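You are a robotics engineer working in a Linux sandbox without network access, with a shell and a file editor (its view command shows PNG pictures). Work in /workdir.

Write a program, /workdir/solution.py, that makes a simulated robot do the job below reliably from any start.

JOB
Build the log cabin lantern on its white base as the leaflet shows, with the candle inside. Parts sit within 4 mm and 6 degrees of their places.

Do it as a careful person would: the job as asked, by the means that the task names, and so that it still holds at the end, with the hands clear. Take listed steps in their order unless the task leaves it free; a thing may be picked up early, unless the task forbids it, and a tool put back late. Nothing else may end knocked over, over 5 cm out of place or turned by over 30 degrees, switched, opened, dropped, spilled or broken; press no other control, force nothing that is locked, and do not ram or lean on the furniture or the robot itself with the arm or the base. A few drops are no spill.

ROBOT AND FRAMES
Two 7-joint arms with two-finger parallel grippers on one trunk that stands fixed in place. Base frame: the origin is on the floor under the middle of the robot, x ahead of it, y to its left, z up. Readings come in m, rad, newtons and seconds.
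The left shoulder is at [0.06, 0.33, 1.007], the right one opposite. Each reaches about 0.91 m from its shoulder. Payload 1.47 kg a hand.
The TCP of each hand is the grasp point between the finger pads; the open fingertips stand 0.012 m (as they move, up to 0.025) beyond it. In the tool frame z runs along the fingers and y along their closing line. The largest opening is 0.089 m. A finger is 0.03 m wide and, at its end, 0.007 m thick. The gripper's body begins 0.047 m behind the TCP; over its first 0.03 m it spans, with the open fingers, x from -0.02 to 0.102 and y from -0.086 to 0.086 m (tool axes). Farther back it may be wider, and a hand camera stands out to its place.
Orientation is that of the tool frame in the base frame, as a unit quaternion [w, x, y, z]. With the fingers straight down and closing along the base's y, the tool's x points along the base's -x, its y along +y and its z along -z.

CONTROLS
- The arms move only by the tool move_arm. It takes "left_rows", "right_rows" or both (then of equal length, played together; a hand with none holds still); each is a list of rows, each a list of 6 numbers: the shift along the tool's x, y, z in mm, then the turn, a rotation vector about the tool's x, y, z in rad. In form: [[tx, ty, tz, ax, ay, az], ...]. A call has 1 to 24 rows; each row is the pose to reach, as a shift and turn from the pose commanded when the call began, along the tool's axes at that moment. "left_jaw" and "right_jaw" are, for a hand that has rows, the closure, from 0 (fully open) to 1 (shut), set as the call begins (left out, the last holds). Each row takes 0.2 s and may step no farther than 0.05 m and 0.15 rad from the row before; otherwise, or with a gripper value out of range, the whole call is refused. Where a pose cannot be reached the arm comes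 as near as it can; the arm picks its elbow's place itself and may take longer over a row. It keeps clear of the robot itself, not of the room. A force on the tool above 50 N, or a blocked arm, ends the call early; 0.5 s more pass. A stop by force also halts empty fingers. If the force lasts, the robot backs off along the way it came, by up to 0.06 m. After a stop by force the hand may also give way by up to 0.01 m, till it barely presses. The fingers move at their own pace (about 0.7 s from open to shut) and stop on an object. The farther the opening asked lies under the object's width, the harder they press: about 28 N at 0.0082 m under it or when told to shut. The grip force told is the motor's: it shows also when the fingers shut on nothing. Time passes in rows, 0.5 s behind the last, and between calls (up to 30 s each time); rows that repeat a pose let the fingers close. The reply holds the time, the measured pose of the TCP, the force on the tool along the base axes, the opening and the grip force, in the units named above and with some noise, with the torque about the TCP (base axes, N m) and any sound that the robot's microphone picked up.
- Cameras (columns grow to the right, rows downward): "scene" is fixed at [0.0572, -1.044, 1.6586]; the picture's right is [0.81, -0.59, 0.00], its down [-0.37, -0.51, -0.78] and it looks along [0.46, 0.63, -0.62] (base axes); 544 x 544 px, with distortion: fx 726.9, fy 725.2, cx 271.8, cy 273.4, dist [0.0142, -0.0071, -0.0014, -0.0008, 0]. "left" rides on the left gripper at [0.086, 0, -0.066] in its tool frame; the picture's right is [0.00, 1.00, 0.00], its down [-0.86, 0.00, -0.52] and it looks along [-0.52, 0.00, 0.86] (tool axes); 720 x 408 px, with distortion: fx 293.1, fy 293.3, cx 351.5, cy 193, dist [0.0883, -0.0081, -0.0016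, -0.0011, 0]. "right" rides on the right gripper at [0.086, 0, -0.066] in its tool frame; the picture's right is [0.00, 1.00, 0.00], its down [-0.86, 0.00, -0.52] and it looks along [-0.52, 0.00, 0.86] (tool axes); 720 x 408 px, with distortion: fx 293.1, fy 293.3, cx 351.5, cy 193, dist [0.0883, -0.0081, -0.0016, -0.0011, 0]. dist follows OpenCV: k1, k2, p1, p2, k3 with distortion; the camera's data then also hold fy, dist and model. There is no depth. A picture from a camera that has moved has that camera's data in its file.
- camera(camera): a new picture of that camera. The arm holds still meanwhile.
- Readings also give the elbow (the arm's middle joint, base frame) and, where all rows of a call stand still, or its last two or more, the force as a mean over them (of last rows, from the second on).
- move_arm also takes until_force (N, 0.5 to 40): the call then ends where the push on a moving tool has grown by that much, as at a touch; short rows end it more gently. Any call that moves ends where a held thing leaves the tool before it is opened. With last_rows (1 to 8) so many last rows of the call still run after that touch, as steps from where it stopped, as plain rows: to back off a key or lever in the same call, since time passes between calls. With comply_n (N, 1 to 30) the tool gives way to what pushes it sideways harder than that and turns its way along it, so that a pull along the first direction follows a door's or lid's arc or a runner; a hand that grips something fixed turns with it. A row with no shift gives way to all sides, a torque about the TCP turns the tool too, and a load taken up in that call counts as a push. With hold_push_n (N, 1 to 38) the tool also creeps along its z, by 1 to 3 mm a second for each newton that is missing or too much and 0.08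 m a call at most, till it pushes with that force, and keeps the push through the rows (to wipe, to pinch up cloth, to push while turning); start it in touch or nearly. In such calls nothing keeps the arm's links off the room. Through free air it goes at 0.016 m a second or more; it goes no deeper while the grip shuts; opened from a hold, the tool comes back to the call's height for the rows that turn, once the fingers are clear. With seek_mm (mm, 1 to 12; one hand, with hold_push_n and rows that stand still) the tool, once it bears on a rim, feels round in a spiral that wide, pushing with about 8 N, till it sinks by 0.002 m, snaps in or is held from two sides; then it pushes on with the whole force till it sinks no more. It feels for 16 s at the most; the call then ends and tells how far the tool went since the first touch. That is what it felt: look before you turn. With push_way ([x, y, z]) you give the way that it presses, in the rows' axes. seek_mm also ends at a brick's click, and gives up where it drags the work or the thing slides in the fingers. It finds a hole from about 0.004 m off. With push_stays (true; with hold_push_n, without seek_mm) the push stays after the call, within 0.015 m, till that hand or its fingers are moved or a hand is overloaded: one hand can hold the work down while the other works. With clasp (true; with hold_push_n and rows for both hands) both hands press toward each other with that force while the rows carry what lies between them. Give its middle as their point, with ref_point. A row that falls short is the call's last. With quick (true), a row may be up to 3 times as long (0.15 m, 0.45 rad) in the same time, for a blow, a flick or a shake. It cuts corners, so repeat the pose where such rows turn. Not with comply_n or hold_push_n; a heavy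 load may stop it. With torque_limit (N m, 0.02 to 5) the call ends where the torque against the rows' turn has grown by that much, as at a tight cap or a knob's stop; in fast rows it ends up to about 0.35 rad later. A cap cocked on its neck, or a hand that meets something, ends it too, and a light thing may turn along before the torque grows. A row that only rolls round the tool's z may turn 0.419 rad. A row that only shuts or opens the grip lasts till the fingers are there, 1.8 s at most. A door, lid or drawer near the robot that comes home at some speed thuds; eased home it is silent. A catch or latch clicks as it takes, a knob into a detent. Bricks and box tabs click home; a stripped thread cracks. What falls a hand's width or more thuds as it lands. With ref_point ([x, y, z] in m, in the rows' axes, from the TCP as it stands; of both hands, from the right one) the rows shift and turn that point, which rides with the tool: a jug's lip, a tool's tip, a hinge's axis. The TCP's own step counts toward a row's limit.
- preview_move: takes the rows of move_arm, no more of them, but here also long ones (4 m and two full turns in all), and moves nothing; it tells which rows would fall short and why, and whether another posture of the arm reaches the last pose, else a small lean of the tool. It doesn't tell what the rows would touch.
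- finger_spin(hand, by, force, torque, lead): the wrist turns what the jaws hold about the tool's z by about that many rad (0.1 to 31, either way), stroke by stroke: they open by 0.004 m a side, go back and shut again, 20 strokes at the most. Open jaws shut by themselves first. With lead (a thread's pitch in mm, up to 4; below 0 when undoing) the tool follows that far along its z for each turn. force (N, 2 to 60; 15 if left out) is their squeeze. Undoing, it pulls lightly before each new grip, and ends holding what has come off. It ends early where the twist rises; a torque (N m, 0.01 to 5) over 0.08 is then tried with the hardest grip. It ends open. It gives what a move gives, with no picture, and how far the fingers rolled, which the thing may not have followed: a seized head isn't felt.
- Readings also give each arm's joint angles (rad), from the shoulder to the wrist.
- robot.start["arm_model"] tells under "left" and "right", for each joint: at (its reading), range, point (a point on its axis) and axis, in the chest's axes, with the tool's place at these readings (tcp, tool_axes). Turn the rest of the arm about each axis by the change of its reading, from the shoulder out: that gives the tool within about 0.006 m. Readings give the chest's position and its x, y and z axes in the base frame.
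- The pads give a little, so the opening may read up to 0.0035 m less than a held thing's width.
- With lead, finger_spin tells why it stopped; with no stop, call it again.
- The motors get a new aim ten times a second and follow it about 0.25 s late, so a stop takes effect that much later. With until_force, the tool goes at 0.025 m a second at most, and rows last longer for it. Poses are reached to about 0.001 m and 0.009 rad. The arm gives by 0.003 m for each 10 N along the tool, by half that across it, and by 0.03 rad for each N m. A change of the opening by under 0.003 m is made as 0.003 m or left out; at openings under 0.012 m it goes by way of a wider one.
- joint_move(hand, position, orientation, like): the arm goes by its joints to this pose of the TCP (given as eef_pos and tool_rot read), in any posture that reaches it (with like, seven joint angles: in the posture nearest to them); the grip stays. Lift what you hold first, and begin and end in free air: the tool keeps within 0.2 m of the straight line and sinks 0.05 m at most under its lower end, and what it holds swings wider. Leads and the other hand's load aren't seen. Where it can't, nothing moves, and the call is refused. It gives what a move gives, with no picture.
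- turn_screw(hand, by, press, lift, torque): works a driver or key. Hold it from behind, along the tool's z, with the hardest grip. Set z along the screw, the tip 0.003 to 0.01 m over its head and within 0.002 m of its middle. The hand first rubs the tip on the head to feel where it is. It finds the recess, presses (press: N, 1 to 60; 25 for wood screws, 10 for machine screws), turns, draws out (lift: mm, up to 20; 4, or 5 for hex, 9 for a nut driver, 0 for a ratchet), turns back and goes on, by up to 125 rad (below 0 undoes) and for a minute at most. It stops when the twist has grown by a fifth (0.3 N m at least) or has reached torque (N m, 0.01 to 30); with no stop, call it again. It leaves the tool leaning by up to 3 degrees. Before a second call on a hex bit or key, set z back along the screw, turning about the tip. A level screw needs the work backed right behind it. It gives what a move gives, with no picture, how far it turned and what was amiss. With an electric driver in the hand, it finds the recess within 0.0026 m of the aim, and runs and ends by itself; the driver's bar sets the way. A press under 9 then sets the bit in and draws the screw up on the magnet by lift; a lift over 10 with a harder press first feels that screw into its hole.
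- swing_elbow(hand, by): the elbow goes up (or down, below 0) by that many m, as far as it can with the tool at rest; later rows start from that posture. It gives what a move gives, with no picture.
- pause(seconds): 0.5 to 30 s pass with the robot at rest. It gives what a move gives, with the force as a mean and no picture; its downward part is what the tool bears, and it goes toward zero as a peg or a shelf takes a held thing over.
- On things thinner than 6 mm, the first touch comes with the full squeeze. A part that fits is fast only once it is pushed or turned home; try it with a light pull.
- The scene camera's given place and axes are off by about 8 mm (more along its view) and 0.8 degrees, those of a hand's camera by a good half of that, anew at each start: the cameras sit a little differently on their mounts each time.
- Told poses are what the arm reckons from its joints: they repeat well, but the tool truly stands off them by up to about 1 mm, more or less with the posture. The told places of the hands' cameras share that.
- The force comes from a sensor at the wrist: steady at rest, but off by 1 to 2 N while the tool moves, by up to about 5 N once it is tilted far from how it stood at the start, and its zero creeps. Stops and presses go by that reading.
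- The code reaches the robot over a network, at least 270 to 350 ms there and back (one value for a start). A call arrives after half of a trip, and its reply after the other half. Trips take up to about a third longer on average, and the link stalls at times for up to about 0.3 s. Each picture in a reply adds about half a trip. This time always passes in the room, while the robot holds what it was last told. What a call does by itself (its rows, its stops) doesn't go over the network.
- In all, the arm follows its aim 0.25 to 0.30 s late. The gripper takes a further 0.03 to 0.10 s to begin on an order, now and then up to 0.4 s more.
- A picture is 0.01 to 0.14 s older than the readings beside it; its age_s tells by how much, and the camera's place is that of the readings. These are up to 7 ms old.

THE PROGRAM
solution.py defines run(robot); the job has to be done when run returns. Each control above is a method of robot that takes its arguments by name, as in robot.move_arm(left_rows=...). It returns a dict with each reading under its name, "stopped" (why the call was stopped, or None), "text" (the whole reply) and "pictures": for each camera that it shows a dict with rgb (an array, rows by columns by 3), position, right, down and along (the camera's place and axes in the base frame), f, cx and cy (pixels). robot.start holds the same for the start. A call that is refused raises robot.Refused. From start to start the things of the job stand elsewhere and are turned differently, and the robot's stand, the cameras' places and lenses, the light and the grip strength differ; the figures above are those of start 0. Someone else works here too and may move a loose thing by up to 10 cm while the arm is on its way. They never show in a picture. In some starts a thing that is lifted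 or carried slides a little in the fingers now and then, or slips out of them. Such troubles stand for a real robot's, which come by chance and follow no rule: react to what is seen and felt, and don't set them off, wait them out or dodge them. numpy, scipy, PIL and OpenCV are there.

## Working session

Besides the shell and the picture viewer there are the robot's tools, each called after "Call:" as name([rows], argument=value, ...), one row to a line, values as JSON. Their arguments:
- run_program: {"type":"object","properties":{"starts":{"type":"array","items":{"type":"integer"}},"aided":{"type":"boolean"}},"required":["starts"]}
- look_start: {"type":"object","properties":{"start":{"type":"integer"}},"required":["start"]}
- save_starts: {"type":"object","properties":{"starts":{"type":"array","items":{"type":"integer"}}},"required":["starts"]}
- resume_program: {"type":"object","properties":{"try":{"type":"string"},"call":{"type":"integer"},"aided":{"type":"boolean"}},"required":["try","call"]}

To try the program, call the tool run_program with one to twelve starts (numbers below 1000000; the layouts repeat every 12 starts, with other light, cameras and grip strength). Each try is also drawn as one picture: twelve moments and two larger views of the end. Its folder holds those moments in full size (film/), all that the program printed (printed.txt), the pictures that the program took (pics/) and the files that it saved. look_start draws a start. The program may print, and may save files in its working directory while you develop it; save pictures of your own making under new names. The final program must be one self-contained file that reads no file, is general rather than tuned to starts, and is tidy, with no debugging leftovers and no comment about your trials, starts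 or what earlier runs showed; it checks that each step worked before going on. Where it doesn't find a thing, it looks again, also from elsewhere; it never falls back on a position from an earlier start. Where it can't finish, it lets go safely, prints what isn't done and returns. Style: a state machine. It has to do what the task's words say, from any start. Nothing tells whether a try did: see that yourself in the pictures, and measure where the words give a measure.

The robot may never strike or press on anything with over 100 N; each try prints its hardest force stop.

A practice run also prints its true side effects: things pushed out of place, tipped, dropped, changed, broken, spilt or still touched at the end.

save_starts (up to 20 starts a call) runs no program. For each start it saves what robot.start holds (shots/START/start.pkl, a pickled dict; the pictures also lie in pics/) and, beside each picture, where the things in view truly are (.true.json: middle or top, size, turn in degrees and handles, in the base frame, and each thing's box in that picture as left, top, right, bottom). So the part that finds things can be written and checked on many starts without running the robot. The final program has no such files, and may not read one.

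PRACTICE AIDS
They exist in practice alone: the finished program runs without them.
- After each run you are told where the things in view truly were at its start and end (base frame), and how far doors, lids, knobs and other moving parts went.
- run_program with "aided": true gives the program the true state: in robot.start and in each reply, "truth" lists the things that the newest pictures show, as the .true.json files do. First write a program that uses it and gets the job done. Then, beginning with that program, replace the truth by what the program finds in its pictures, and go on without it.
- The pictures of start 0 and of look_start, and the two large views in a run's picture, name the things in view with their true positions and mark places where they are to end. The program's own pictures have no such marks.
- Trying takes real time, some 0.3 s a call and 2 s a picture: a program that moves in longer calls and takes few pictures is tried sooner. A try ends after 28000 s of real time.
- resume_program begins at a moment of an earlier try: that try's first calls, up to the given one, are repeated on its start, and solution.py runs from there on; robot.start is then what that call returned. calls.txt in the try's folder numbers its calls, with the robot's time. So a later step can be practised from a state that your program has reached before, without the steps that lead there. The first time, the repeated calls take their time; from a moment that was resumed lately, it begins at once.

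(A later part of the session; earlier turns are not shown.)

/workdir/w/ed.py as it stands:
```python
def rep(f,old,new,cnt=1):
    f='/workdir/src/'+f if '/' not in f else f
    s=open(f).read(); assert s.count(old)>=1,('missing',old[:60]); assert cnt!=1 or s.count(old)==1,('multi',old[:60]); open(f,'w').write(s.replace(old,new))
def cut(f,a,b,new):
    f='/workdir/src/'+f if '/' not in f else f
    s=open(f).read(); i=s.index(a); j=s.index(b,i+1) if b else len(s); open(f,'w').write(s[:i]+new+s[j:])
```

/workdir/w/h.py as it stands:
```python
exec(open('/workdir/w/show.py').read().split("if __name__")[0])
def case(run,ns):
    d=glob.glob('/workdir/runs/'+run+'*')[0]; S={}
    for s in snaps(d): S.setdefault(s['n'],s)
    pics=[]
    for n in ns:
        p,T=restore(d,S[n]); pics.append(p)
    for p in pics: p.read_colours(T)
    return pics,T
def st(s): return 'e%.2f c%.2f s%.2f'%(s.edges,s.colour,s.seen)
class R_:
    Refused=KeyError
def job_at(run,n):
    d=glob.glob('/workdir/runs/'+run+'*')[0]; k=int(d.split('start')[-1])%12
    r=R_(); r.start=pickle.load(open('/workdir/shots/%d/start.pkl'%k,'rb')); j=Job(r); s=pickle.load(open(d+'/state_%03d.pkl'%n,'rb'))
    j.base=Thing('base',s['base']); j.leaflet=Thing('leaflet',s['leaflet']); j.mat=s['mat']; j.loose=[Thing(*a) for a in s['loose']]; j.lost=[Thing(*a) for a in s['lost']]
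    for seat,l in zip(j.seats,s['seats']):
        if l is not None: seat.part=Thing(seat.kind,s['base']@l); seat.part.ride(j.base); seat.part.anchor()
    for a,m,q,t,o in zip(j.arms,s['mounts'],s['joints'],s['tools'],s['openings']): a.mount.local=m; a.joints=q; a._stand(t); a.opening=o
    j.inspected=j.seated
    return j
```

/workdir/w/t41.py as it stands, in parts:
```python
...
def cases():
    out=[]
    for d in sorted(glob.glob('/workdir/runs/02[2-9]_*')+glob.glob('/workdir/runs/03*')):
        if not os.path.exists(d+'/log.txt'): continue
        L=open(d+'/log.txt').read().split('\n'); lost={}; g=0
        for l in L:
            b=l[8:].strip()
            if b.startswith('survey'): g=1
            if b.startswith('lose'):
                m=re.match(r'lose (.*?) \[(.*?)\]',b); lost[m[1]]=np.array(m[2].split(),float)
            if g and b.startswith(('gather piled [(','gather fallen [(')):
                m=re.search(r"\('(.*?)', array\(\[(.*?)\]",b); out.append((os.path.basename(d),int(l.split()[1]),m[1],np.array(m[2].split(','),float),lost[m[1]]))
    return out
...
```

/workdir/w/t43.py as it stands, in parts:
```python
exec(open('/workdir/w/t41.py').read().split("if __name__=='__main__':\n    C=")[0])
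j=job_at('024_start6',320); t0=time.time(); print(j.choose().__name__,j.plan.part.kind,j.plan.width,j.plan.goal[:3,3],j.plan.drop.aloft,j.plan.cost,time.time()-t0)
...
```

```bash
cd /workdir && python3 - <<'E'
exec(open('w/ed.py').read())
rep('/workdir/w/t41.py',"b); out.append((os.path.basename(d),int(l.split()[1]),m[1],np.array(m[2].split(','),float),lost[m[1]]))","b)\n                if m[1] in lost: out.append((os.path.basename(d),int(l.split()[1]),m[1],np.array(m[2].split(','),float),lost[m[1]]))")
E
(OMP_NUM_THREADS=1 timeout 560 python3 w/t41.py $(seq 0 2 80) > w/o1.txt 2>&1 & OMP_NUM_THREADS=1 timeout 560 python3 w/t41.py $(seq 1 2 81) > w/o2.txt 2>&1; wait; cat w/o1.txt w/o2.txt)
```

```text
0 022_start0 316 pale log 6 off 0.2  e0.76 c0.60 s6.00 stages 4 10s
2 022_start3 638 chimney 6 MISSED stages 6 12s
4 022_start2 46 candle 6 off 0.5  e0.77 c0.81 s5.76 stages 4 7s
6 022_start4 354 ridge 3 off 0.3  e0.57 c0.89 s3.00 stages 3 2s
8 022_start0 136 short log 6 off 0.3  e0.74 c0.90 s6.00 stages 4 9s
10 022_start1 48 candle 6 off 0.0  e0.79 c0.80 s6.00 stages 4 7s
12 022_start1 141 dark log 6 off 0.1  e0.71 c0.74 s5.99 stages 4 8s
14 022_start1 196 short log 6 off 0.1  e0.75 c0.91 s5.99 stages 4 9s
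16 022_start1 370 short log 6 off 0.1  e0.77 c0.74 s6.00 stages 4 9s
18 022_start2 64 candle 8 off 0.3  e0.79 c0.75 s3.60 stages 4 5s
20 022_start2 310 pale log 6 off 0.1  e0.70 c0.96 s5.57 stages 3 5s
22 022_start3 186 short log 6 off 0.0  e0.75 c0.93 s5.99 stages 4 9s
24 022_start4 373 ridge 8 off 0.1  e0.61 c0.89 s3.02 stages 4 7s
26 022_start5 89 dark log 6 off 0.1  e0.78 c0.77 s6.00 stages 4 10s
28 022_start5 194 short log 6 off 0.1  e0.80 c0.91 s6.00 stages 4 8s
30 022_start5 318 pale log 6 off 0.1  e0.62 c0.91 s6.00 stages 4 10s
32 024_start10 409 board 6 off 0.1  e0.90 c0.73 s6.00 stages 4 10s
34 024_start10 524 tree 3 off 0.1  e0.76 c0.73 s2.60 stages 3 2s
36 024_start11 264 gable 3 off 0.1  e0.77 c0.70 s3.00 stages 3 2s
38 024_start11 352 gable 6 off 0.1  e0.79 c0.74 s6.00 stages 3 4s
40 024_start6 293 gable 6 off 0.0  e0.81 c0.67 s6.00 stages 4 8s
42 024_start7 123 short log 6 off 0.2  e0.80 c0.86 s6.00 stages 4 8s
44 024_start7 362 ridge 3 MISSED stages 6 7s
46 024_start8 439 board 6 off 0.1  e0.70 c0.87 s5.98 stages 3 4s
48 024_start9 471 tree 3 off 0.0  e0.78 c0.65 s3.00 stages 3 2s
50 024_start9 545 chimney 6 off 0.0  e0.66 c0.73 s5.75 stages 3 4s
52 025_start12 200 pale log 6 off 0.0  e0.76 c0.79 s5.98 stages 4 9s
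54 025_start12 384 gable 6 off 0.1  e0.81 c0.73 s6.00 stages 3 5s
56 025_start13 111 short log 6 off 0.1  e0.80 c0.93 s6.00 stages 4 9s
58 025_start13 500 tree 3 off 0.1  e0.68 c0.75 s1.90 stages 3 2s
60 025_start14 168 short log 6 off 0.1  e0.70 c0.89 s6.00 stages 2 3s
62 025_start15 327 gable 3 off 0.2  e0.72 c0.70 s3.00 stages 4 5s
64 025_start16 305 gable 3 off 0.1  e0.78 c0.71 s3.00 stages 3 2s
66 025_start17 133 board 5 off 0.1  e0.79 c0.84 s4.92 stages 3 3s
68 025_start17 345 gable 6 off 0.1  e0.87 c0.71 s6.00 stages 4 9s
70 025_start17 646 tree 6 off 0.1  e0.74 c0.76 s5.91 stages 3 4s
72 030_start100 275 gable 2 off 0.3  e0.80 c0.62 s1.71 stages 3 1s
74 030_start103 418 dark log 6 MISSED stages 6 8s
76 038_start103 279 gable 6 off 0.0  e0.79 c0.66 s6.00 stages 3 5s
78 038_start109 93 dark log 6 off 0.1  e0.75 c0.62 s5.84 stages 4 9s
80 038_start109 438 short log 6 off 40.0 [752.55 -92.69 804.37] e0.45 c0.69 s6.00 stages 5 12s
1 022_start0 369 pale log 6 off 0.1  e0.75 c0.60 s6.00 stages 4 10s
3 022_start3 699 chimney 6 MISSED stages 6 12s
5 022_start3 91 dark log 6 off 0.6  e0.62 c0.67 s6.00 stages 4 9s
7 022_start1 529 gable 3 off 1.2  e0.83 c0.75 s3.00 stages 4 4s
9 022_start0 243 short log 6 off 0.2  e0.74 c0.73 s6.00 stages 4 10s
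11 022_start1 75 candle 6 off 0.1  e0.72 c0.82 s5.74 stages 4 8s
13 022_start1 163 dark log 6 off 0.1  e0.73 c0.71 s5.96 stages 4 8s
15 022_start1 236 short log 6 off 0.1  e0.80 c0.93 s6.00 stages 4 8s
17 022_start1 548 gable 8 off 0.0  e0.87 c0.77 s3.85 stages 4 7s
19 022_start2 219 pale log 6 off 0.0  e0.75 c0.76 s6.00 stages 4 9s
21 022_start3 109 dark log 8 off 0.2  e0.79 c0.59 s3.90 stages 4 9s
23 022_start4 213 short log 6 off 0.1  e0.83 c0.79 s6.00 stages 4 9s
25 022_start4 589 tree 3 off 0.2  e0.71 c0.77 s3.00 stages 3 2s
27 022_start5 154 short log 6 off 0.1  e0.71 c0.88 s6.00 stages 4 9s
29 022_start5 262 pale log 6 off 0.1  e0.63 c0.91 s6.00 stages 4 9s
31 022_start5 347 pale log 6 off 0.1  e0.66 c0.92 s6.00 stages 4 11s
33 024_start10 504 tree 6 off 0.1  e0.73 c0.73 s5.59 stages 3 4s
35 024_start10 565 tree 3 off 0.0  e0.71 c0.77 s3.00 stages 3 2s
37 024_start11 326 gable 6 off 0.1  e0.83 c0.68 s4.83 stages 5 10s
39 024_start11 573 tree 6 off 0.0  e0.70 c0.77 s5.44 stages 4 8s
41 024_start6 320 gable 6 off 1.1  e0.60 c0.71 s5.85 stages 3 4s
43 024_start7 345 ridge 3 off 0.0  e0.75 c0.87 s3.00 stages 4 4s
45 024_start8 165 pale log 6 off 0.1  e0.74 c0.77 s6.00 stages 4 10s
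47 024_start9 55 dark log 3 off 0.4  e0.76 c0.80 s3.00 stages 1 1s
49 024_start9 517 chimney 6 MISSED stages 6 10s
51 024_start9 605 tree 6 off 0.0  e0.74 c0.77 s5.66 stages 3 4s
53 025_start12 332 gable 6 off 0.0  e0.79 c0.66 s5.95 stages 4 9s
55 025_start12 426 gable 6 off 0.1  e0.80 c0.71 s6.00 stages 3 5s
57 025_start13 292 gable 6 off 0.1  e0.80 c0.66 s6.00 stages 3 5s
59 025_start14 109 short log 6 off 0.1  e0.68 c0.88 s6.00 stages 4 9s
61 025_start15 265 pale log 6 off 0.5  e0.74 c0.56 s6.00 stages 4 9s
63 025_start15 407 ridge 3 off 0.1  e0.49 c0.78 s3.00 stages 3 2s
65 025_start16 351 gable 6 off 0.1  e0.79 c0.74 s5.62 stages 4 9s
67 025_start17 166 short log 6 off 1.3  e0.72 c0.90 s5.99 stages 3 5s
69 025_start17 415 gable 6 off 0.1  e0.78 c0.78 s5.76 stages 4 9s
71 027_start12 120 short log 6 off 0.1  e0.81 c0.89 s6.00 stages 4 8s
73 030_start103 386 gable 8 off 0.1  e0.81 c0.67 s3.35 stages 4 7s
75 030_start104 504 tree 3 off 0.0  e0.71 c0.60 s3.00 stages 3 1s
77 038_start108 118 short log 2 off 0.3  e0.81 c0.90 s2.00 stages 1 1s
79 038_start109 273 short log 5 MISSED stages 6 11s
81 038_start109 485 short log 6 MISSED stages 6 12s
```

Call:
run_program(starts=[113])

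```text
start 113: the program ran to its end; ended at 1080 s after 486 calls; force stops 0; side effects: none; picture: runs/039_start113/film.png
truly, at the start (base frame, m): cabin base middle [0.716, -0.031, 0.755], turned -87.0 degrees; battery candle middle [0.586, 0.087, 0.758], turned -88.0 degrees; long dark log middle [0.646, 0.253, 0.751], turned -85.0 degrees; long dark log middle [0.816, 0.274, 0.751], turned -92.0 degrees; short log middle [0.6, -0.24, 0.751], turned 0.0 degrees; short log middle [0.575, -0.302, 0.751], turned 2.0 degrees; long pale log middle [0.532, 0.245, 0.751], turned -101.0 degrees; long pale log middle [0.697, 0.235, 0.751], turned -90.0 degrees; short log middle [0.606, -0.36, 0.751], turned -4.0 degrees; short log middle [0.606, -0.407, 0.751], turned -3.0 degrees; long pale log middle [0.593, 0.24, 0.751], turned -87.0 degrees; long pale log middle [0.745, 0.239, 0.751], turned -90.0 degrees; gable middle [0.603, 0.399, 0.773], turned -14.0 degrees; gable middle [0.763, -0.511, 0.773], turned -18.0 degrees; ridge beam middle [0.918, -0.303, 0.76], turned -56.0 degrees; roof board middle [0.559, -0.103, 0.751], turned -84.0 degrees
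truly, at the end (base frame, m): cabin base middle [0.716, -0.031, 0.755], turned -87.0 degrees; battery candle middle [0.714, -0.006, 0.774], turned -85.0 degrees; short log middle [0.712, 0.064, 0.778], turned 3.0 degrees; short log middle [0.713, 0.063, 0.8], turned 2.0 degrees; long pale log middle [0.765, -0.005, 0.81], turned -88.0 degrees; long pale log middle [0.766, -0.004, 0.789], turned -88.0 degrees; gable middle [0.712, 0.064, 0.844], turned 2.0 degrees; gable middle [0.718, -0.076, 0.844], turned 2.0 degrees; ridge beam middle [0.715, -0.006, 0.881], turned -88.0 degrees; roof board middle [0.667, -0.008, 0.857], turned -88.0 degrees; roof board middle [0.763, -0.005, 0.857], turned -88.0 degrees; chimney middle [0.715, -0.006, 0.905], turned -101.0 degrees; fir tree middle [0.769, -0.143, 0.797], turned -73.0 degrees
The lantern is built.
```

View /workdir/runs/039_start113/film.png

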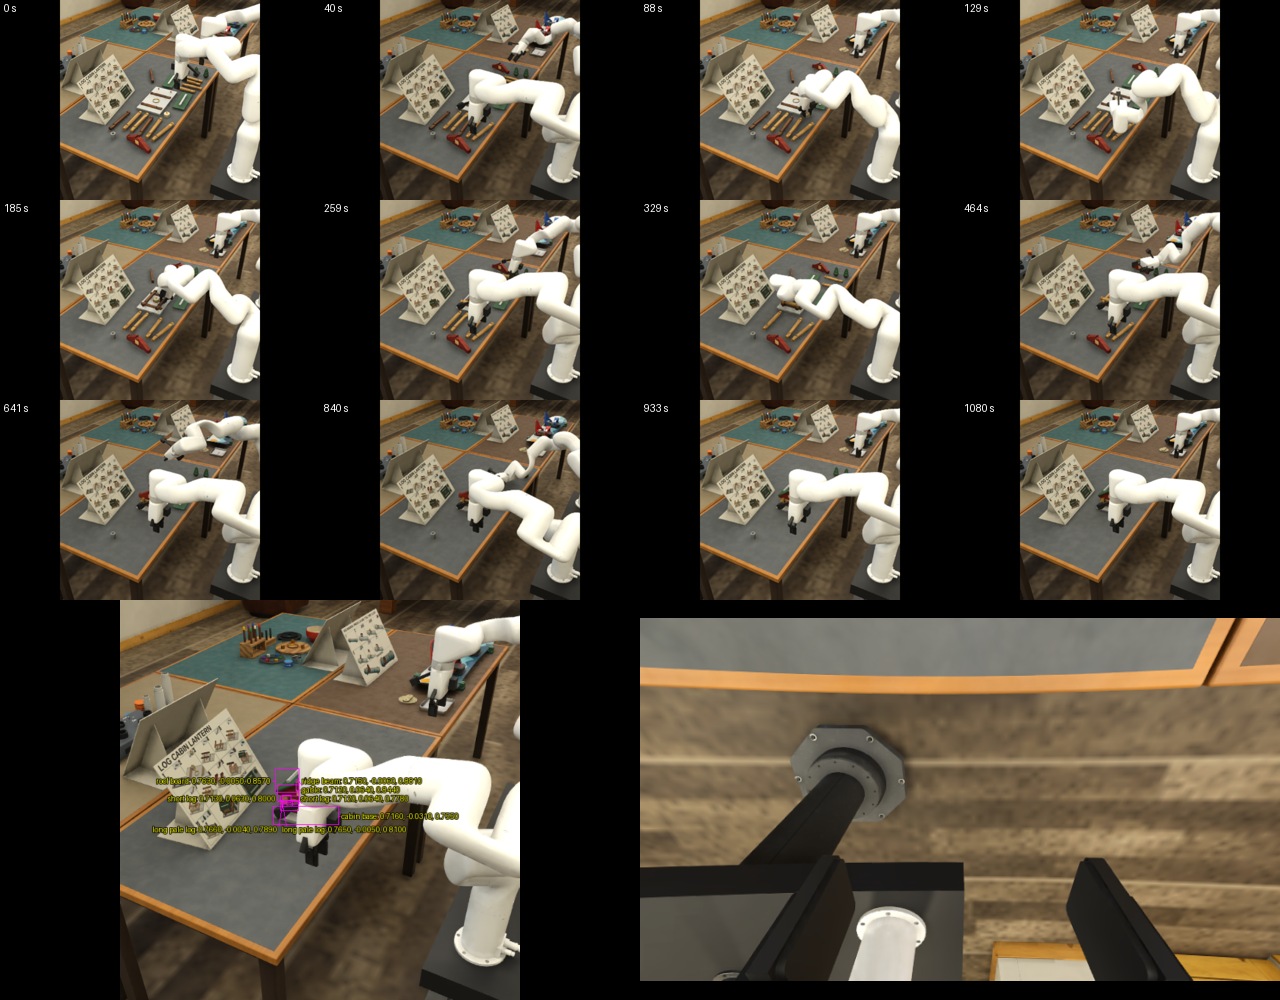

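```bash
cd /workdir && python3 w/sum.py 039; cat w/sum.py | head -40
```

```text
== 039_start113 1080 485  The lantern is built.
   209 92 plan short log [ 599.6 -241.1 739.6] final [712.5 63.4 766.3] right z [ 3. 0. -9.] [ 3. 0. -9.] w 22.8 at [-5.7 -0. 29.9] cost 0.2 c
     232 102 see short log e0.87 c0.83 s0.82 moved [ 0.3 -0.2 3.1 0.9 -0.9 -0.3] 
   380 172 plan short log [ 574.3 -301.6 739.8] final [713.1 63.1 787.9] right z [ 3. 0. -9.] [ 3. 0. -9.] w 22.8 at [-5.7 -0. 29.9] cost 0.3 
     403 182 BASE [ 1.7 -0.4 0.4 0. -0. -0. ]
      heights 1.6 1.4  634 288  gable [ 76
   816 370 plan board [673.5 -7.7 847.5] final [756.2 -6.1 847.4] right z [ 2. 10. 2.] [ 2. 10. -2.] w 5.6 at [113.6 -3.1 9.9] cost 15.8 cpu 0
     830 377 REFUSED joint_move it found no way there; nothing moved
     852 386 see board e0.93 c0.46 s0.96 moved [ 1. 3.7 -0.5 0.2 -0.2 -0.8] 
      heights 2.4 2.5 2.3 1005 454  chimney [7
   worst seat 1.4 inspected 1.5
import sys,glob,re,os
import numpy as np
for d in sorted(sum([glob.glob('/workdir/runs/'+a+'*') for a in sys.argv[1:] if a[0]!='-'],[])):
    if not os.path.exists(d+'/log.txt'): continue
    L=open(d+'/log.txt').read().split('\n'); print('==',os.path.basename(d),L[-2][:9],open(d+'/printed.txt').read().strip().replace('\n',' | ')[-200:])
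    worst=0; wi=0; H=[]; low=0; plan=''; said=''; g=0; state=''
    for l in L:
        b=l[8:].strip(); out=None
        if b.startswith('plan'): plan=l; 
        if b.startswith('see'):
            e=float(re.search(r' e([\d.]+)',b)[1]); m=np.array(re.search(r'moved \[(.*?)\]',b)[1].split(),float)
            if e<0.45 or np.abs(m[:3]).max()>3 or np.abs(m[3:]).max()>3 or 'LOST' in b: out=re.sub(r'slack \[.*?\]','',l)
        elif b.startswith('seated'):
            m=np.array(re.search(r'\[(.*?)\]',b)[1].split(),float); worst=max(worst,np.linalg.norm(m[:3]))
            if np.linalg.norm(m[:3])>2.2: out=l
        elif b in('DROPPED','PUT_BACK') or b.startswith(('route None','REFUSED')) or (b.startswith('survey') and '[]' not in b): out=l[:120]
        elif b.startswith('gather') and '[]' not in b and g: out=l.replace('array','')
        elif b.startswith(('move','join')):
            if re.search('hud|eard|ound',b) or (re.search('stopped',b) and state not in('LOWER','PUT_BACK')) or re.search('reach|short',b): out=l[:60]+l[60:][-110:]
        if b.startswith('height'): H.append(b[7:])
        if b.startswith('insp'):
            a=float(b.split()[-1]); wi=max(wi,a)
            if 'BAD' in b or a>2.8 or '-i' in sys.argv: out=l
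        if b.startswith(('Trace','BASE','CHAOS','HAND_')): out=l
        if b.startswith('lose') and state!='DROPPED': out=l
        if b.startswith('survey'): g=1
        if b.isupper() and ' ' not in b:
            if H and (len(H)>1+('ridge' in plan and 'final' in plan) or abs(float(H[-1]))>2): print('      heights',*H,l[:9],plan[16:26])
            H=[]; state=b
        if out:
            if plan!=said and '-q' not in sys.argv: print(' ',re.sub(' +',' ',plan)[:140]); said=plan
            print('   ',re.sub(' +',' ',out)[:190])
    print('   worst seat %.1f inspected %.1f'%(worst,wi))
```

Call:
run_program(starts=[109,114,115,116,117,118,119,120,122,123,124,125])

```text
start 109: the program ran to its end; ended at 1192 s after 540 calls; force stops 0; side effects: none; picture: runs/040_start109/film.png
truly, at the start (base frame, m): cabin base middle [0.712, -0.046, 0.755], turned -88.0 degrees; battery candle middle [0.528, 0.075, 0.758], turned -75.0 degrees; long dark log middle [0.637, 0.249, 0.751], turned -86.0 degrees; long dark log middle [0.81, 0.249, 0.751], turned -88.0 degrees; short log middle [0.592, -0.239, 0.751], turned -6.0 degrees; short log middle [0.579, -0.299, 0.751], turned 5.0 degrees; long pale log middle [0.539, 0.228, 0.751], turned -97.0 degrees; long pale log middle [0.697, 0.219, 0.751], turned -86.0 degrees; short log middle [0.589, -0.354, 0.751], turned 1.0 degrees; short log middle [0.595, -0.401, 0.751], turned -4.0 degrees; long pale log middle [0.589, 0.235, 0.751], turned -90.0 degrees; long pale log middle [0.75, 0.236, 0.751], turned -94.0 degrees; gable middle [0.642, 0.386, 0.773], turned 0.0 degrees; gable middle [0.803, -0.509, 0.773], turned -20.0 degrees; ridge beam middle [0.886, -0.344, 0.76], turned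 -106.0 degrees; roof board middle [0.548, -0.078, 0.751], turned -93.0 degrees
truly, at the end (base frame, m): cabin base middle [0.712, -0.046, 0.755], turned -88.0 degrees; battery candle middle [0.71, -0.021, 0.774], turned -72.0 degrees; long dark log middle [0.761, -0.02, 0.767], turned -88.0 degrees; long dark log middle [0.661, -0.023, 0.767], turned -88.0 degrees; short log middle [0.709, 0.049, 0.778], turned 2.0 degrees; long pale log middle [0.761, -0.019, 0.81], turned -88.0 degrees; long pale log middle [0.662, -0.023, 0.789], turned -88.0 degrees; short log middle [0.708, 0.049, 0.8], turned 2.0 degrees; long pale log middle [0.661, -0.023, 0.81], turned -88.0 degrees; long pale log middle [0.762, -0.02, 0.789], turned -88.0 degrees; gable middle [0.707, 0.049, 0.844], turned 2.0 degrees; gable middle [0.713, -0.091, 0.844], turned 2.0 degrees; ridge beam middle [0.71, -0.021, 0.881], turned -88.0 degrees; roof board middle [0.759, -0.02, 0.857], turned -88.0 degrees; roof board middle [0.662, -0.023, 0.857], turned -88.0 degrees; chimney middle [0.709, -0.021, 0.905], turned -100.0 degrees
The lantern is built.

start 114: the program ran to its end; ended at 1047 s after 476 calls; force stops 0; side effects: none; picture: runs/040_start114/film.png
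truly, at the start (base frame, m): cabin base middle [0.738, -0.025, 0.755], turned -87.0 degrees; battery candle middle [0.581, 0.064, 0.758], turned -101.0 degrees; long dark log middle [0.64, 0.238, 0.751], turned -93.0 degrees; long dark log middle [0.815, 0.259, 0.751], turned -96.0 degrees; short log middle [0.6, -0.238, 0.751], turned 4.0 degrees; short log middle [0.609, -0.29, 0.751], turned 7.0 degrees; long pale log middle [0.513, 0.171, 0.751], turned -93.0 degrees; long pale log middle [0.707, 0.24, 0.751], turned -87.0 degrees; short log middle [0.612, -0.347, 0.751], turned -3.0 degrees; short log middle [0.61, -0.415, 0.751], turned 1.0 degrees; long pale log middle [0.584, 0.244, 0.751], turned -92.0 degrees; long pale log middle [0.754, 0.253, 0.751], turned -91.0 degrees; gable middle [0.631, 0.388, 0.773], turned -15.0 degrees; gable middle [0.737, -0.481, 0.773], turned 9.0 degrees; ridge beam middle [0.829, -0.323, 0.76], turned -93.0 degrees; roof board middle [0.555, -0.1, 0.751], turned -89.0 degrees
truly, at the end (base frame, m): cabin base middle [0.738, -0.025, 0.755], turned -87.0 degrees; battery candle middle [0.737, 0.0, 0.774], turned -99.0 degrees; long dark log middle [0.787, 0.002, 0.767], turned -87.0 degrees; long dark log middle [0.688, -0.003, 0.767], turned -87.0 degrees; short log middle [0.734, 0.07, 0.778], turned 2.0 degrees; long pale log middle [0.687, -0.003, 0.81], turned -87.0 degrees; long pale log middle [0.688, -0.002, 0.789], turned -87.0 degrees; short log middle [0.741, -0.07, 0.778], turned 3.0 degrees; short log middle [0.734, 0.07, 0.8], turned 3.0 degrees; long pale log middle [0.788, 0.002, 0.789], turned -87.0 degrees; long pale log middle [0.787, 0.003, 0.81], turned -87.0 degrees; gable middle [0.733,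 0.071, 0.844], turned 3.0 degrees; gable middle [0.74, -0.07, 0.844], turned 3.0 degrees; ridge beam middle [0.736, 0.001, 0.881], turned -87.0 degrees; roof board middle [0.785, 0.003, 0.857], turned -87.0 degrees; roof board middle [0.689, -0.002, 0.857], turned -87.0 degrees
The lantern is built.

start 115: the program ran to its end; ended at 1139 s after 503 calls; force stops 0; side effects: none; picture: runs/040_start115/film.png
truly, at the start (base frame, m): cabin base middle [0.721, -0.065, 0.755], turned -91.0 degrees; battery candle middle [0.575, 0.06, 0.758], turned -71.0 degrees; long dark log middle [0.654, 0.218, 0.751], turned -92.0 degrees; long dark log middle [0.819, 0.198, 0.751], turned -104.0 degrees; short log middle [0.572, -0.244, 0.751], turned -4.0 degrees; short log middle [0.6, -0.295, 0.751], turned 0.0 degrees; long pale log middle [0.545, 0.225, 0.751], turned -90.0 degrees; long pale log middle [0.698, 0.235, 0.751], turned -90.0 degrees; short log middle [0.594, -0.35, 0.751], turned 5.0 degrees; short log middle [0.596, -0.416, 0.751], turned 2.0 degrees; long pale log middle [0.592, 0.234, 0.751], turned -93.0 degrees; long pale log middle [0.75, 0.242, 0.751], turned -85.0 degrees; gable middle [0.601, 0.397, 0.773], turned -5.0 degrees; gable middle [0.76, -0.495, 0.773], turned -5.0 degrees; ridge beam middle [0.877, -0.295, 0.76], turned -69.0 degrees; roof board middle [0.553, -0.09, 0.751], turned -94.0 degrees
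truly, at the end (base frame, m): cabin base middle [0.721, -0.065, 0.755], turned -91.0 degrees; battery candle middle [0.722, -0.039, 0.774], turned -72.0 degrees; long dark log middle [0.772, -0.04, 0.767], turned -91.0 degrees; long dark log middle [0.672, -0.039, 0.767], turned -91.0 degrees; short log middle [0.721, -0.11, 0.778], turned -1.0 degrees; short log middle [0.724, 0.03, 0.778], turned -1.0 degrees; long pale log middle [0.772, -0.041, 0.789], turned -91.0 degrees; long pale log middle [0.672, -0.039, 0.81], turned -91.0 degrees; short log middle [0.723, 0.03, 0.8], turned -1.0 degrees; short log middle [0.721, -0.109, 0.8], turned -1.0 degrees; long pale log middle [0.772, -0.04, 0.81], turned -91.0 degrees; long pale log middle [0.672, -0.039, 0.789], turned -91.0 degrees; gable middle [0.724, 0.03, 0.844], turned -1.0 degrees; gable middle [0.721, -0.11, 0.844], turned -1.0 degrees; ridge beam middle [0.722, -0.039, 0.881], turned -91.0 degrees; roof board middle [0.771, -0.041, 0.857], turned -91.0 degrees
The lantern is built.

start 116: the program ran to its end; ended at 1284 s after 574 calls; force stops 0; side effects: none; picture: runs/040_start116/film.png
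truly, at the start (base frame, m): cabin base middle [0.721, -0.05, 0.755], turned -92.0 degrees; battery candle middle [0.562, 0.072, 0.758], turned -109.0 degrees; long dark log middle [0.654, 0.257, 0.751], turned -87.0 degrees; long dark log middle [0.863, 0.173, 0.751], turned -87.0 degrees; short log middle [0.594, -0.235, 0.751], turned 1.0 degrees; short log middle [0.61, -0.301, 0.751], turned -7.0 degrees; long pale log middle [0.528, 0.223, 0.751], turned -87.0 degrees; long pale log middle [0.704, 0.243, 0.751], turned -87.0 degrees; short log middle [0.582, -0.358, 0.751], turned -4.0 degrees; short log middle [0.601, -0.411, 0.751], turned -4.0 degrees; long pale log middle [0.604, 0.222, 0.751], turned -94.0 degrees; long pale log middle [0.761, 0.224, 0.751], turned -95.0 degrees; gable middle [0.632, 0.396, 0.773], turned -6.0 degrees; gable middle [0.764, -0.498, 0.773], turned -18.0 degrees; ridge beam middle [0.879, -0.287, 0.76], turned -66.0 degrees; roof board middle [0.549, -0.074, 0.751], turned -96.0 degrees
truly, at the end (base frame, m): cabin base middle [0.721, -0.05, 0.755], turned -92.0 degrees; battery candle middle [0.723, -0.025, 0.774], turned -106.0 degrees; long dark log middle [0.773, -0.027, 0.767], turned -92.0 degrees; long dark log middle [0.673, -0.024, 0.767], turned -93.0 degrees; short log middle [0.726, 0.045, 0.778], turned -2.0 degrees; short log middle [0.726, 0.045, 0.8], turned -2.0 degrees; long pale log middle [0.772, -0.027, 0.81], turned -92.0 degrees; long pale log middle [0.673, -0.023, 0.789], turned -93.0 degrees; short log middle [0.72, -0.095, 0.778], turned -2.0 degrees; long pale log middle [0.773, -0.027, 0.789], turned -93.0 degrees; long pale log middle [0.672, -0.024, 0.81], turned -92.0 degrees; gable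 middle [0.724, 0.045, 0.844], turned -2.0 degrees; gable middle [0.719, -0.094, 0.844], turned -2.0 degrees; ridge beam middle [0.721, -0.024, 0.881], turned -92.0 degrees; roof board middle [0.77, -0.027, 0.857], turned -92.0 degrees; roof board middle [0.674, -0.023, 0.857], turned -92.0 degrees
The lantern is built.

start 117: the program ran to its end; ended at 1170 s after 523 calls; force stops 0; side effects: none; picture: runs/040_start117/film.png
truly, at the start (base frame, m): cabin base middle [0.716, -0.047, 0.755], turned -91.0 degrees; battery candle middle [0.528, 0.092, 0.758], turned -77.0 degrees; long dark log middle [0.645, 0.228, 0.751], turned -93.0 degrees; long dark log middle [0.897, 0.22, 0.751], turned -85.0 degrees; short log middle [0.617, -0.24, 0.751], turned 4.0 degrees; short log middle [0.59, -0.301, 0.751], turned -2.0 degrees; long pale log middle [0.519, 0.258, 0.751], turned -96.0 degrees; long pale log middle [0.697, 0.235, 0.751], turned -90.0 degrees; short log middle [0.59, -0.353, 0.751], turned -4.0 degrees; short log middle [0.611, -0.407, 0.751], turned 2.0 degrees; long pale log middle [0.586, 0.256, 0.751], turned -85.0 degrees; long pale log middle [0.792, 0.222, 0.751], turned -72.0 degrees; gable middle [0.596, 0.418, 0.773], turned 22.0 degrees; gable middle [0.788, -0.5, 0.773], turned -26.0 degrees; ridge beam middle [0.86, -0.292, 0.76], turned -90.0 degrees; roof board middle [0.57, -0.054, 0.751], turned -89.0 degrees
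truly, at the end (base frame, m): cabin base middle [0.717, -0.047, 0.755], turned -91.0 degrees; battery candle middle [0.718, -0.021, 0.774], turned -79.0 degrees; long dark log middle [0.768, -0.023, 0.767], turned -91.0 degrees; long dark log middle [0.668, -0.021, 0.767], turned -91.0 degrees; short log middle [0.72, 0.048, 0.778], turned -1.0 degrees; short log middle [0.717, -0.092, 0.778], turned -1.0 degrees; long pale log middle [0.769, -0.023, 0.81], turned -91.0 degrees; long pale log middle [0.669, -0.022, 0.789], turned -91.0 degrees; short log middle [0.72, 0.048, 0.8], turned -1.0 degrees; long pale log middle [0.768, -0.022, 0.789], turned -91.0 degrees; long pale log middle [0.669, -0.022, 0.81], turned -91.0 degrees; gable middle [0.722, 0.048, 0.844], turned -1.0 degrees; gable middle [0.718, -0.093, 0.844], turned -1.0 degrees; ridge beam middle [0.719, -0.022, 0.881], turned -91.0 degrees; roof board middle [0.672, -0.022, 0.857], turned -91.0 degrees; roof board middle [0.768, -0.024, 0.857], turned -91.0 degrees
The lantern is built.

start 118: the program ran to its end; ended at 1532 s after 661 calls; force stops 0; side effects: cab fir0 on the floor; picture: runs/040_start118/film.png
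truly, at the start (base frame, m): cabin base middle [0.707, -0.03, 0.755], turned -90.0 degrees; battery candle middle [0.521, 0.09, 0.758], turned -88.0 degrees; long dark log middle [0.657, 0.231, 0.751], turned -89.0 degrees; long dark log middle [0.803, 0.232, 0.751], turned -84.0 degrees; short log middle [0.606, -0.229, 0.751], turned -8.0 degrees; short log middle [0.59, -0.286, 0.751], turned -5.0 degrees; long pale log middle [0.538, 0.226, 0.751], turned -96.0 degrees; long pale log middle [0.697, 0.235, 0.751], turned -90.0 degrees; short log middle [0.602, -0.364, 0.751], turned -2.0 degrees; short log middle [0.603, -0.412, 0.751], turned -2.0 degrees; long pale log middle [0.59, 0.238, 0.751], turned -89.0 degrees; long pale log middle [0.751, 0.235, 0.751], turned -90.0 degrees; gable middle [0.598, 0.402, 0.773], turned -23.0 degrees; gable middle [0.749, -0.511, 0.773], turned 11.0 degrees; ridge beam middle [0.877, -0.289, 0.76], turned -67.0 degrees; roof board middle [0.557, -0.082, 0.751], turned -91.0 degrees
truly, at the end (base frame, m): cabin base middle [0.707, -0.03, 0.755], turned -90.0 degrees; long dark log middle [0.758, -0.005, 0.767], turned -90.0 degrees; long dark log middle [0.658, -0.006, 0.767], turned -90.0 degrees; short log middle [0.707, 0.065, 0.778], turned 1.0 degrees; short log middle [0.708, -0.075, 0.778], turned 1.0 degrees; long pale log middle [0.659, -0.006, 0.81], turned -89.0 degrees; long pale log middle [0.758, -0.004, 0.789], turned -89.0 degrees; short log middle [0.708, 0.065, 0.8], turned 1.0 degrees; short log middle [0.709, -0.075, 0.8], turned 1.0 degrees; long pale log middle [0.759, -0.005, 0.81], turned -89.0 degrees; long pale log middle [0.658, -0.005, 0.789], turned -89.0 degrees; gable middle [0.709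, 0.065, 0.844], turned 0.0 degrees; gable middle [0.711, -0.076, 0.844], turned 1.0 degrees; ridge beam middle [0.71, -0.006, 0.881], turned -89.0 degrees; roof board middle [0.662, -0.008, 0.857], turned -89.0 degrees; roof board middle [0.758, -0.005, 0.857], turned -89.0 degrees
Stopped: not found: tree
Not in place: tree

start 119: the program ran to its end; ended at 998 s after 471 calls; force stops 0; side effects: none; picture: runs/040_start119/film.png
truly, at the start (base frame, m): cabin base middle [0.712, -0.053, 0.755], turned -89.0 degrees; battery candle middle [0.563, 0.076, 0.758], turned -105.0 degrees; long dark log middle [0.648, 0.263, 0.751], turned -94.0 degrees; long dark log middle [0.828, 0.234, 0.751], turned -75.0 degrees; short log middle [0.6, -0.234, 0.751], turned 1.0 degrees; short log middle [0.586, -0.288, 0.751], turned 10.0 degrees; long pale log middle [0.531, 0.224, 0.751], turned -82.0 degrees; long pale log middle [0.707, 0.24, 0.751], turned -87.0 degrees; short log middle [0.604, -0.348, 0.751], turned 4.0 degrees; short log middle [0.58, -0.398, 0.751], turned 5.0 degrees; long pale log middle [0.6, 0.239, 0.751], turned -90.0 degrees; long pale log middle [0.751, 0.235, 0.751], turned -90.0 degrees; gable middle [0.63, 0.399, 0.773], turned -6.0 degrees; gable middle [0.749, -0.506, 0.773], turned -16.0 degrees; ridge beam middle [0.854, -0.337, 0.76], turned -88.0 degrees; roof board middle [0.544, -0.078, 0.751], turned -88.0 degrees
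truly, at the end (base frame, m): cabin base middle [0.712, -0.053, 0.755], turned -89.0 degrees; long dark log middle [0.662, -0.029, 0.767], turned -89.0 degrees; long dark log middle [0.762, -0.027, 0.767], turned -89.0 degrees; short log middle [0.711, 0.042, 0.778], turned 1.0 degrees; short log middle [0.714, -0.098, 0.778], turned 2.0 degrees; long pale log middle [0.762, -0.026, 0.81], turned -88.0 degrees; long pale log middle [0.662, -0.029, 0.81], turned -89.0 degrees; short log middle [0.711, 0.042, 0.8], turned 2.0 degrees; long pale log middle [0.763, -0.027, 0.789], turned -89.0 degrees; long pale log middle [0.663, -0.03, 0.789], turned -89.0 degrees; gable middle [0.71, 0.042, 0.844], turned 2.0 degrees; gable middle [0.714, -0.098, 0.844], turned 2.0 degrees; ridge beam middle [0.713, -0.028, 0.881], turned -88.0 degrees; roof board middle [0.76, -0.026, 0.857], turned -88.0 degrees; roof board middle [0.664, -0.029, 0.857], turned -88.0 degrees; chimney middle [0.713, -0.028, 0.905], turned -72.0 degrees
The lantern is built.

start 120: the program ran to its end; ended at 1051 s after 477 calls; force stops 0; side effects: none; picture: runs/040_start120/film.png
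truly, at the start (base frame, m): cabin base middle [0.71, -0.048, 0.755], turned -88.0 degrees; battery candle middle [0.553, 0.07, 0.758], turned -73.0 degrees; long dark log middle [0.65, 0.216, 0.751], turned -95.0 degrees; long dark log middle [0.792, 0.249, 0.751], turned -91.0 degrees; short log middle [0.579, -0.231, 0.751], turned -1.0 degrees; short log middle [0.583, -0.29, 0.751], turned -2.0 degrees; long pale log middle [0.534, 0.221, 0.751], turned -83.0 degrees; long pale log middle [0.702, 0.228, 0.751], turned -89.0 degrees; short log middle [0.594, -0.353, 0.751], turned 10.0 degrees; short log middle [0.584, -0.41, 0.751], turned -1.0 degrees; long pale log middle [0.589, 0.235, 0.751], turned -90.0 degrees; long pale log middle [0.747, 0.216, 0.751], turned -89.0 degrees; gable middle [0.643, 0.364, 0.773], turned 3.0 degrees; gable middle [0.766, -0.523, 0.773], turned 20.0 degrees; ridge beam middle [0.918, -0.34, 0.76], turned -83.0 degrees; roof board middle [0.542, -0.084, 0.751], turned -88.0 degrees
truly, at the end (base frame, m): cabin base middle [0.71, -0.048, 0.755], turned -88.0 degrees; battery candle middle [0.709, -0.023, 0.774], turned -71.0 degrees; long dark log middle [0.759, -0.022, 0.767], turned -88.0 degrees; long dark log middle [0.659, -0.024, 0.767], turned -88.0 degrees; short log middle [0.707, 0.048, 0.778], turned 2.0 degrees; short log middle [0.711, -0.092, 0.778], turned 2.0 degrees; long pale log middle [0.76, -0.021, 0.789], turned -88.0 degrees; long pale log middle [0.659, -0.024, 0.81], turned -88.0 degrees; short log middle [0.708, 0.047, 0.8], turned 2.0 degrees; long pale log middle [0.759, -0.021, 0.81], turned -88.0 degrees; long pale log middle [0.66, -0.024, 0.789], turned -88.0 degrees; gable middle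 [0.707, 0.048, 0.844], turned 2.0 degrees; gable middle [0.71, -0.092, 0.844], turned 2.0 degrees; ridge beam middle [0.708, -0.022, 0.881], turned -88.0 degrees; roof board middle [0.757, -0.021, 0.857], turned -88.0 degrees; roof board middle [0.66, -0.022, 0.857], turned -88.0 degrees
The lantern is built.

start 122: the program ran to its end; ended at 1066 s after 484 calls; force stops 0; side effects: none; picture: runs/040_start122/film.png
truly, at the start (base frame, m): cabin base middle [0.726, -0.054, 0.755], turned -89.0 degrees; battery candle middle [0.583, 0.059, 0.758], turned -90.0 degrees; long dark log middle [0.639, 0.21, 0.751], turned -96.0 degrees; long dark log middle [0.807, 0.208, 0.751], turned -89.0 degrees; short log middle [0.582, -0.236, 0.751], turned 4.0 degrees; short log middle [0.579, -0.308, 0.751], turned -1.0 degrees; long pale log middle [0.522, 0.244, 0.751], turned -83.0 degrees; long pale log middle [0.709, 0.222, 0.751], turned -91.0 degrees; short log middle [0.6, -0.35, 0.751], turned 0.0 degrees; short log middle [0.593, -0.419, 0.751], turned 1.0 degrees; long pale log middle [0.586, 0.248, 0.751], turned -88.0 degrees; long pale log middle [0.755, 0.249, 0.751], turned -91.0 degrees; gable middle [0.629, 0.396, 0.773], turned -17.0 degrees; gable middle [0.746, -0.498, 0.773], turned -1.0 degrees; ridge beam middle [0.845, -0.361, 0.76], turned -112.0 degrees; roof board middle [0.553, -0.086, 0.751], turned -90.0 degrees
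truly, at the end (base frame, m): cabin base middle [0.726, -0.054, 0.755], turned -89.0 degrees; battery candle middle [0.724, -0.029, 0.774], turned -89.0 degrees; gable middle [0.724, 0.041, 0.844], turned 1.0 degrees; gable middle [0.727, -0.099, 0.844], turned 1.0 degrees; ridge beam middle [0.725, -0.028, 0.881], turned -89.0 degrees; roof board middle [0.774, -0.028, 0.857], turned -89.0 degrees; roof board middle [0.677, -0.028, 0.857], turned -89.0 degrees; chimney middle [0.725, -0.028, 0.905], turned -112.0 degrees; fir tree middle [0.776, -0.168, 0.797], turned -107.0 degrees
The lantern is built.

start 123: the program ran to its end; ended at 1080 s after 504 calls; force stops 0; side effects: none; picture: runs/040_start123/film.png
truly, at the start (base frame, m): cabin base middle [0.712, -0.029, 0.755], turned -92.0 degrees; battery candle middle [0.564, 0.051, 0.758], turned -84.0 degrees; long dark log middle [0.643, 0.235, 0.751], turned -90.0 degrees; long dark log middle [0.807, 0.247, 0.751], turned -95.0 degrees; short log middle [0.6, -0.24, 0.751], turned 0.0 degrees; short log middle [0.591, -0.295, 0.751], turned -11.0 degrees; long pale log middle [0.547, 0.216, 0.751], turned -92.0 degrees; long pale log middle [0.7, 0.232, 0.751], turned -83.0 degrees; short log middle [0.582, -0.359, 0.751], turned -5.0 degrees; short log middle [0.597, -0.413, 0.751], turned -4.0 degrees; long pale log middle [0.589, 0.235, 0.751], turned -90.0 degrees; long pale log middle [0.751, 0.235, 0.751], turned -90.0 degrees; gable middle [0.585, 0.39, 0.773], turned 16.0 degrees; gable middle [0.858, -0.496, 0.773], turned -16.0 degrees; ridge beam middle [0.881, -0.338, 0.76], turned -81.0 degrees; roof board middle [0.556, -0.101, 0.751], turned -92.0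 degrees
truly, at the end (base frame, m): cabin base middle [0.712, -0.029, 0.755], turned -92.0 degrees; long dark log middle [0.763, -0.007, 0.767], turned -92.0 degrees; long dark log middle [0.663, -0.002, 0.767], turned -92.0 degrees; short log middle [0.716, 0.065, 0.778], turned -2.0 degrees; long pale log middle [0.764, -0.006, 0.789], turned -92.0 degrees; long pale log middle [0.663, -0.002, 0.81], turned -93.0 degrees; short log middle [0.717, 0.066, 0.8], turned -2.0 degrees; long pale log middle [0.763, -0.007, 0.81], turned -93.0 degrees; long pale log middle [0.664, -0.002, 0.789], turned -92.0 degrees; gable middle [0.716, 0.066, 0.844], turned -3.0 degrees; gable middle [0.71, -0.074, 0.844], turned -3.0 degrees; ridge beam middle [0.713, -0.005, 0.881], turned -93.0 degrees; roof board middle [0.761, -0.007, 0.857], turned -93.0 degrees; roof board middle [0.665, -0.001, 0.857], turned -93.0 degrees; chimney middle [0.713, -0.005, 0.905], turned -74.0 degrees; fir tree middle [0.756, -0.146, 0.797], turned -95.0 degrees
The lantern is built.

start 124: the program ran to its end; ended at 1054 s after 482 calls; force stops 0; side effects: none; picture: runs/040_start124/film.png
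truly, at the start (base frame, m): cabin base middle [0.717, -0.036, 0.755], turned -91.0 degrees; battery candle middle [0.53, 0.078, 0.758], turned -102.0 degrees; long dark log middle [0.653, 0.235, 0.751], turned -87.0 degrees; long dark log middle [0.822, 0.265, 0.751], turned -82.0 degrees; short log middle [0.601, -0.228, 0.751], turned 9.0 degrees; short log middle [0.575, -0.28, 0.751], turned 1.0 degrees; long pale log middle [0.546, 0.215, 0.751], turned -92.0 degrees; long pale log middle [0.706, 0.234, 0.751], turned -90.0 degrees; short log middle [0.6, -0.338, 0.751], turned 12.0 degrees; short log middle [0.596, -0.405, 0.751], turned -3.0 degrees; long pale log middle [0.597, 0.237, 0.751], turned -95.0 degrees; long pale log middle [0.751, 0.235, 0.751], turned -90.0 degrees; gable middle [0.606, 0.37, 0.773], turned -4.0 degrees; gable middle [0.843, -0.51, 0.773], turned -11.0 degrees; ridge beam middle [0.916, -0.255, 0.76], turned -109.0 degrees; roof board middle [0.551, -0.084, 0.751], turned -90.0 degrees
truly, at the end (base frame, m): cabin base middle [0.717, -0.036, 0.755], turned -91.0 degrees; battery candle middle [0.718, -0.011, 0.774], turned -103.0 degrees; long dark log middle [0.768, -0.012, 0.767], turned -92.0 degrees; short log middle [0.72, 0.059, 0.778], turned -1.0 degrees; short log middle [0.716, -0.081, 0.778], turned -1.0 degrees; long pale log middle [0.767, -0.012, 0.81], turned -91.0 degrees; long pale log middle [0.667, -0.01, 0.81], turned -91.0 degrees; short log middle [0.716, -0.082, 0.8], turned -1.0 degrees; short log middle [0.719, 0.059, 0.8], turned -1.0 degrees; long pale log middle [0.768, -0.012, 0.789], turned -92.0 degrees; long pale log middle [0.668, -0.01, 0.789], turned -91.0 degrees; gable middle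 [0.718, 0.059, 0.844], turned -1.0 degrees; gable middle [0.715, -0.081, 0.844], turned -1.0 degrees; ridge beam middle [0.716, -0.01, 0.881], turned -91.0 degrees; roof board middle [0.765, -0.012, 0.857], turned -91.0 degrees; roof board middle [0.669, -0.009, 0.857], turned -91.0 degrees
The lantern is built.

start 125: the program ran to its end; ended at 1072 s after 486 calls; force stops 0; side effects: none; picture: runs/040_start125/film.png
truly, at the start (base frame, m): cabin base middle [0.716, -0.031, 0.755], turned -87.0 degrees; battery candle middle [0.586, 0.087, 0.758], turned -88.0 degrees; long dark log middle [0.646, 0.253, 0.751], turned -85.0 degrees; long dark log middle [0.816, 0.274, 0.751], turned -92.0 degrees; short log middle [0.6, -0.24, 0.751], turned 0.0 degrees; short log middle [0.575, -0.302, 0.751], turned 2.0 degrees; long pale log middle [0.532, 0.245, 0.751], turned -101.0 degrees; long pale log middle [0.697, 0.235, 0.751], turned -90.0 degrees; short log middle [0.606, -0.36, 0.751], turned -4.0 degrees; short log middle [0.606, -0.407, 0.751], turned -3.0 degrees; long pale log middle [0.593, 0.24, 0.751], turned -87.0 degrees; long pale log middle [0.745, 0.239, 0.751], turned -90.0 degrees; gable middle [0.603, 0.399, 0.773], turned -14.0 degrees; gable middle [0.763, -0.511, 0.773], turned -18.0 degrees; ridge beam middle [0.918, -0.303, 0.76], turned -56.0 degrees; roof board middle [0.559, -0.103, 0.751], turned -84.0 degrees
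truly, at the end (base frame, m): cabin base middle [0.716, -0.031, 0.755], turned -87.0 degrees; battery candle middle [0.714, -0.006, 0.774], turned -85.0 degrees; long dark log middle [0.765, -0.004, 0.767], turned -87.0 degrees; long dark log middle [0.665, -0.009, 0.767], turned -87.0 degrees; short log middle [0.712, 0.064, 0.778], turned 3.0 degrees; long pale log middle [0.765, -0.004, 0.81], turned -88.0 degrees; long pale log middle [0.766, -0.003, 0.789], turned -87.0 degrees; short log middle [0.719, -0.076, 0.778], turned 3.0 degrees; short log middle [0.719, -0.076, 0.8], turned 3.0 degrees; long pale log middle [0.665, -0.009, 0.81], turned -88.0 degrees; long pale log middle [0.666, -0.008, 0.789], turned -87.0 degrees; gable middle [0.712, 0.064, 0.844], turned 3.0 degrees; gable middle [0.718, -0.077, 0.844], turned 3.0 degrees; ridge beam middle [0.716, -0.006, 0.881], turned -88.0 degrees; roof board middle [0.667, -0.009, 0.857], turned -88.0 degrees; roof board middle [0.763, -0.004, 0.857], turned -88.0 degrees
The lantern is built.
```

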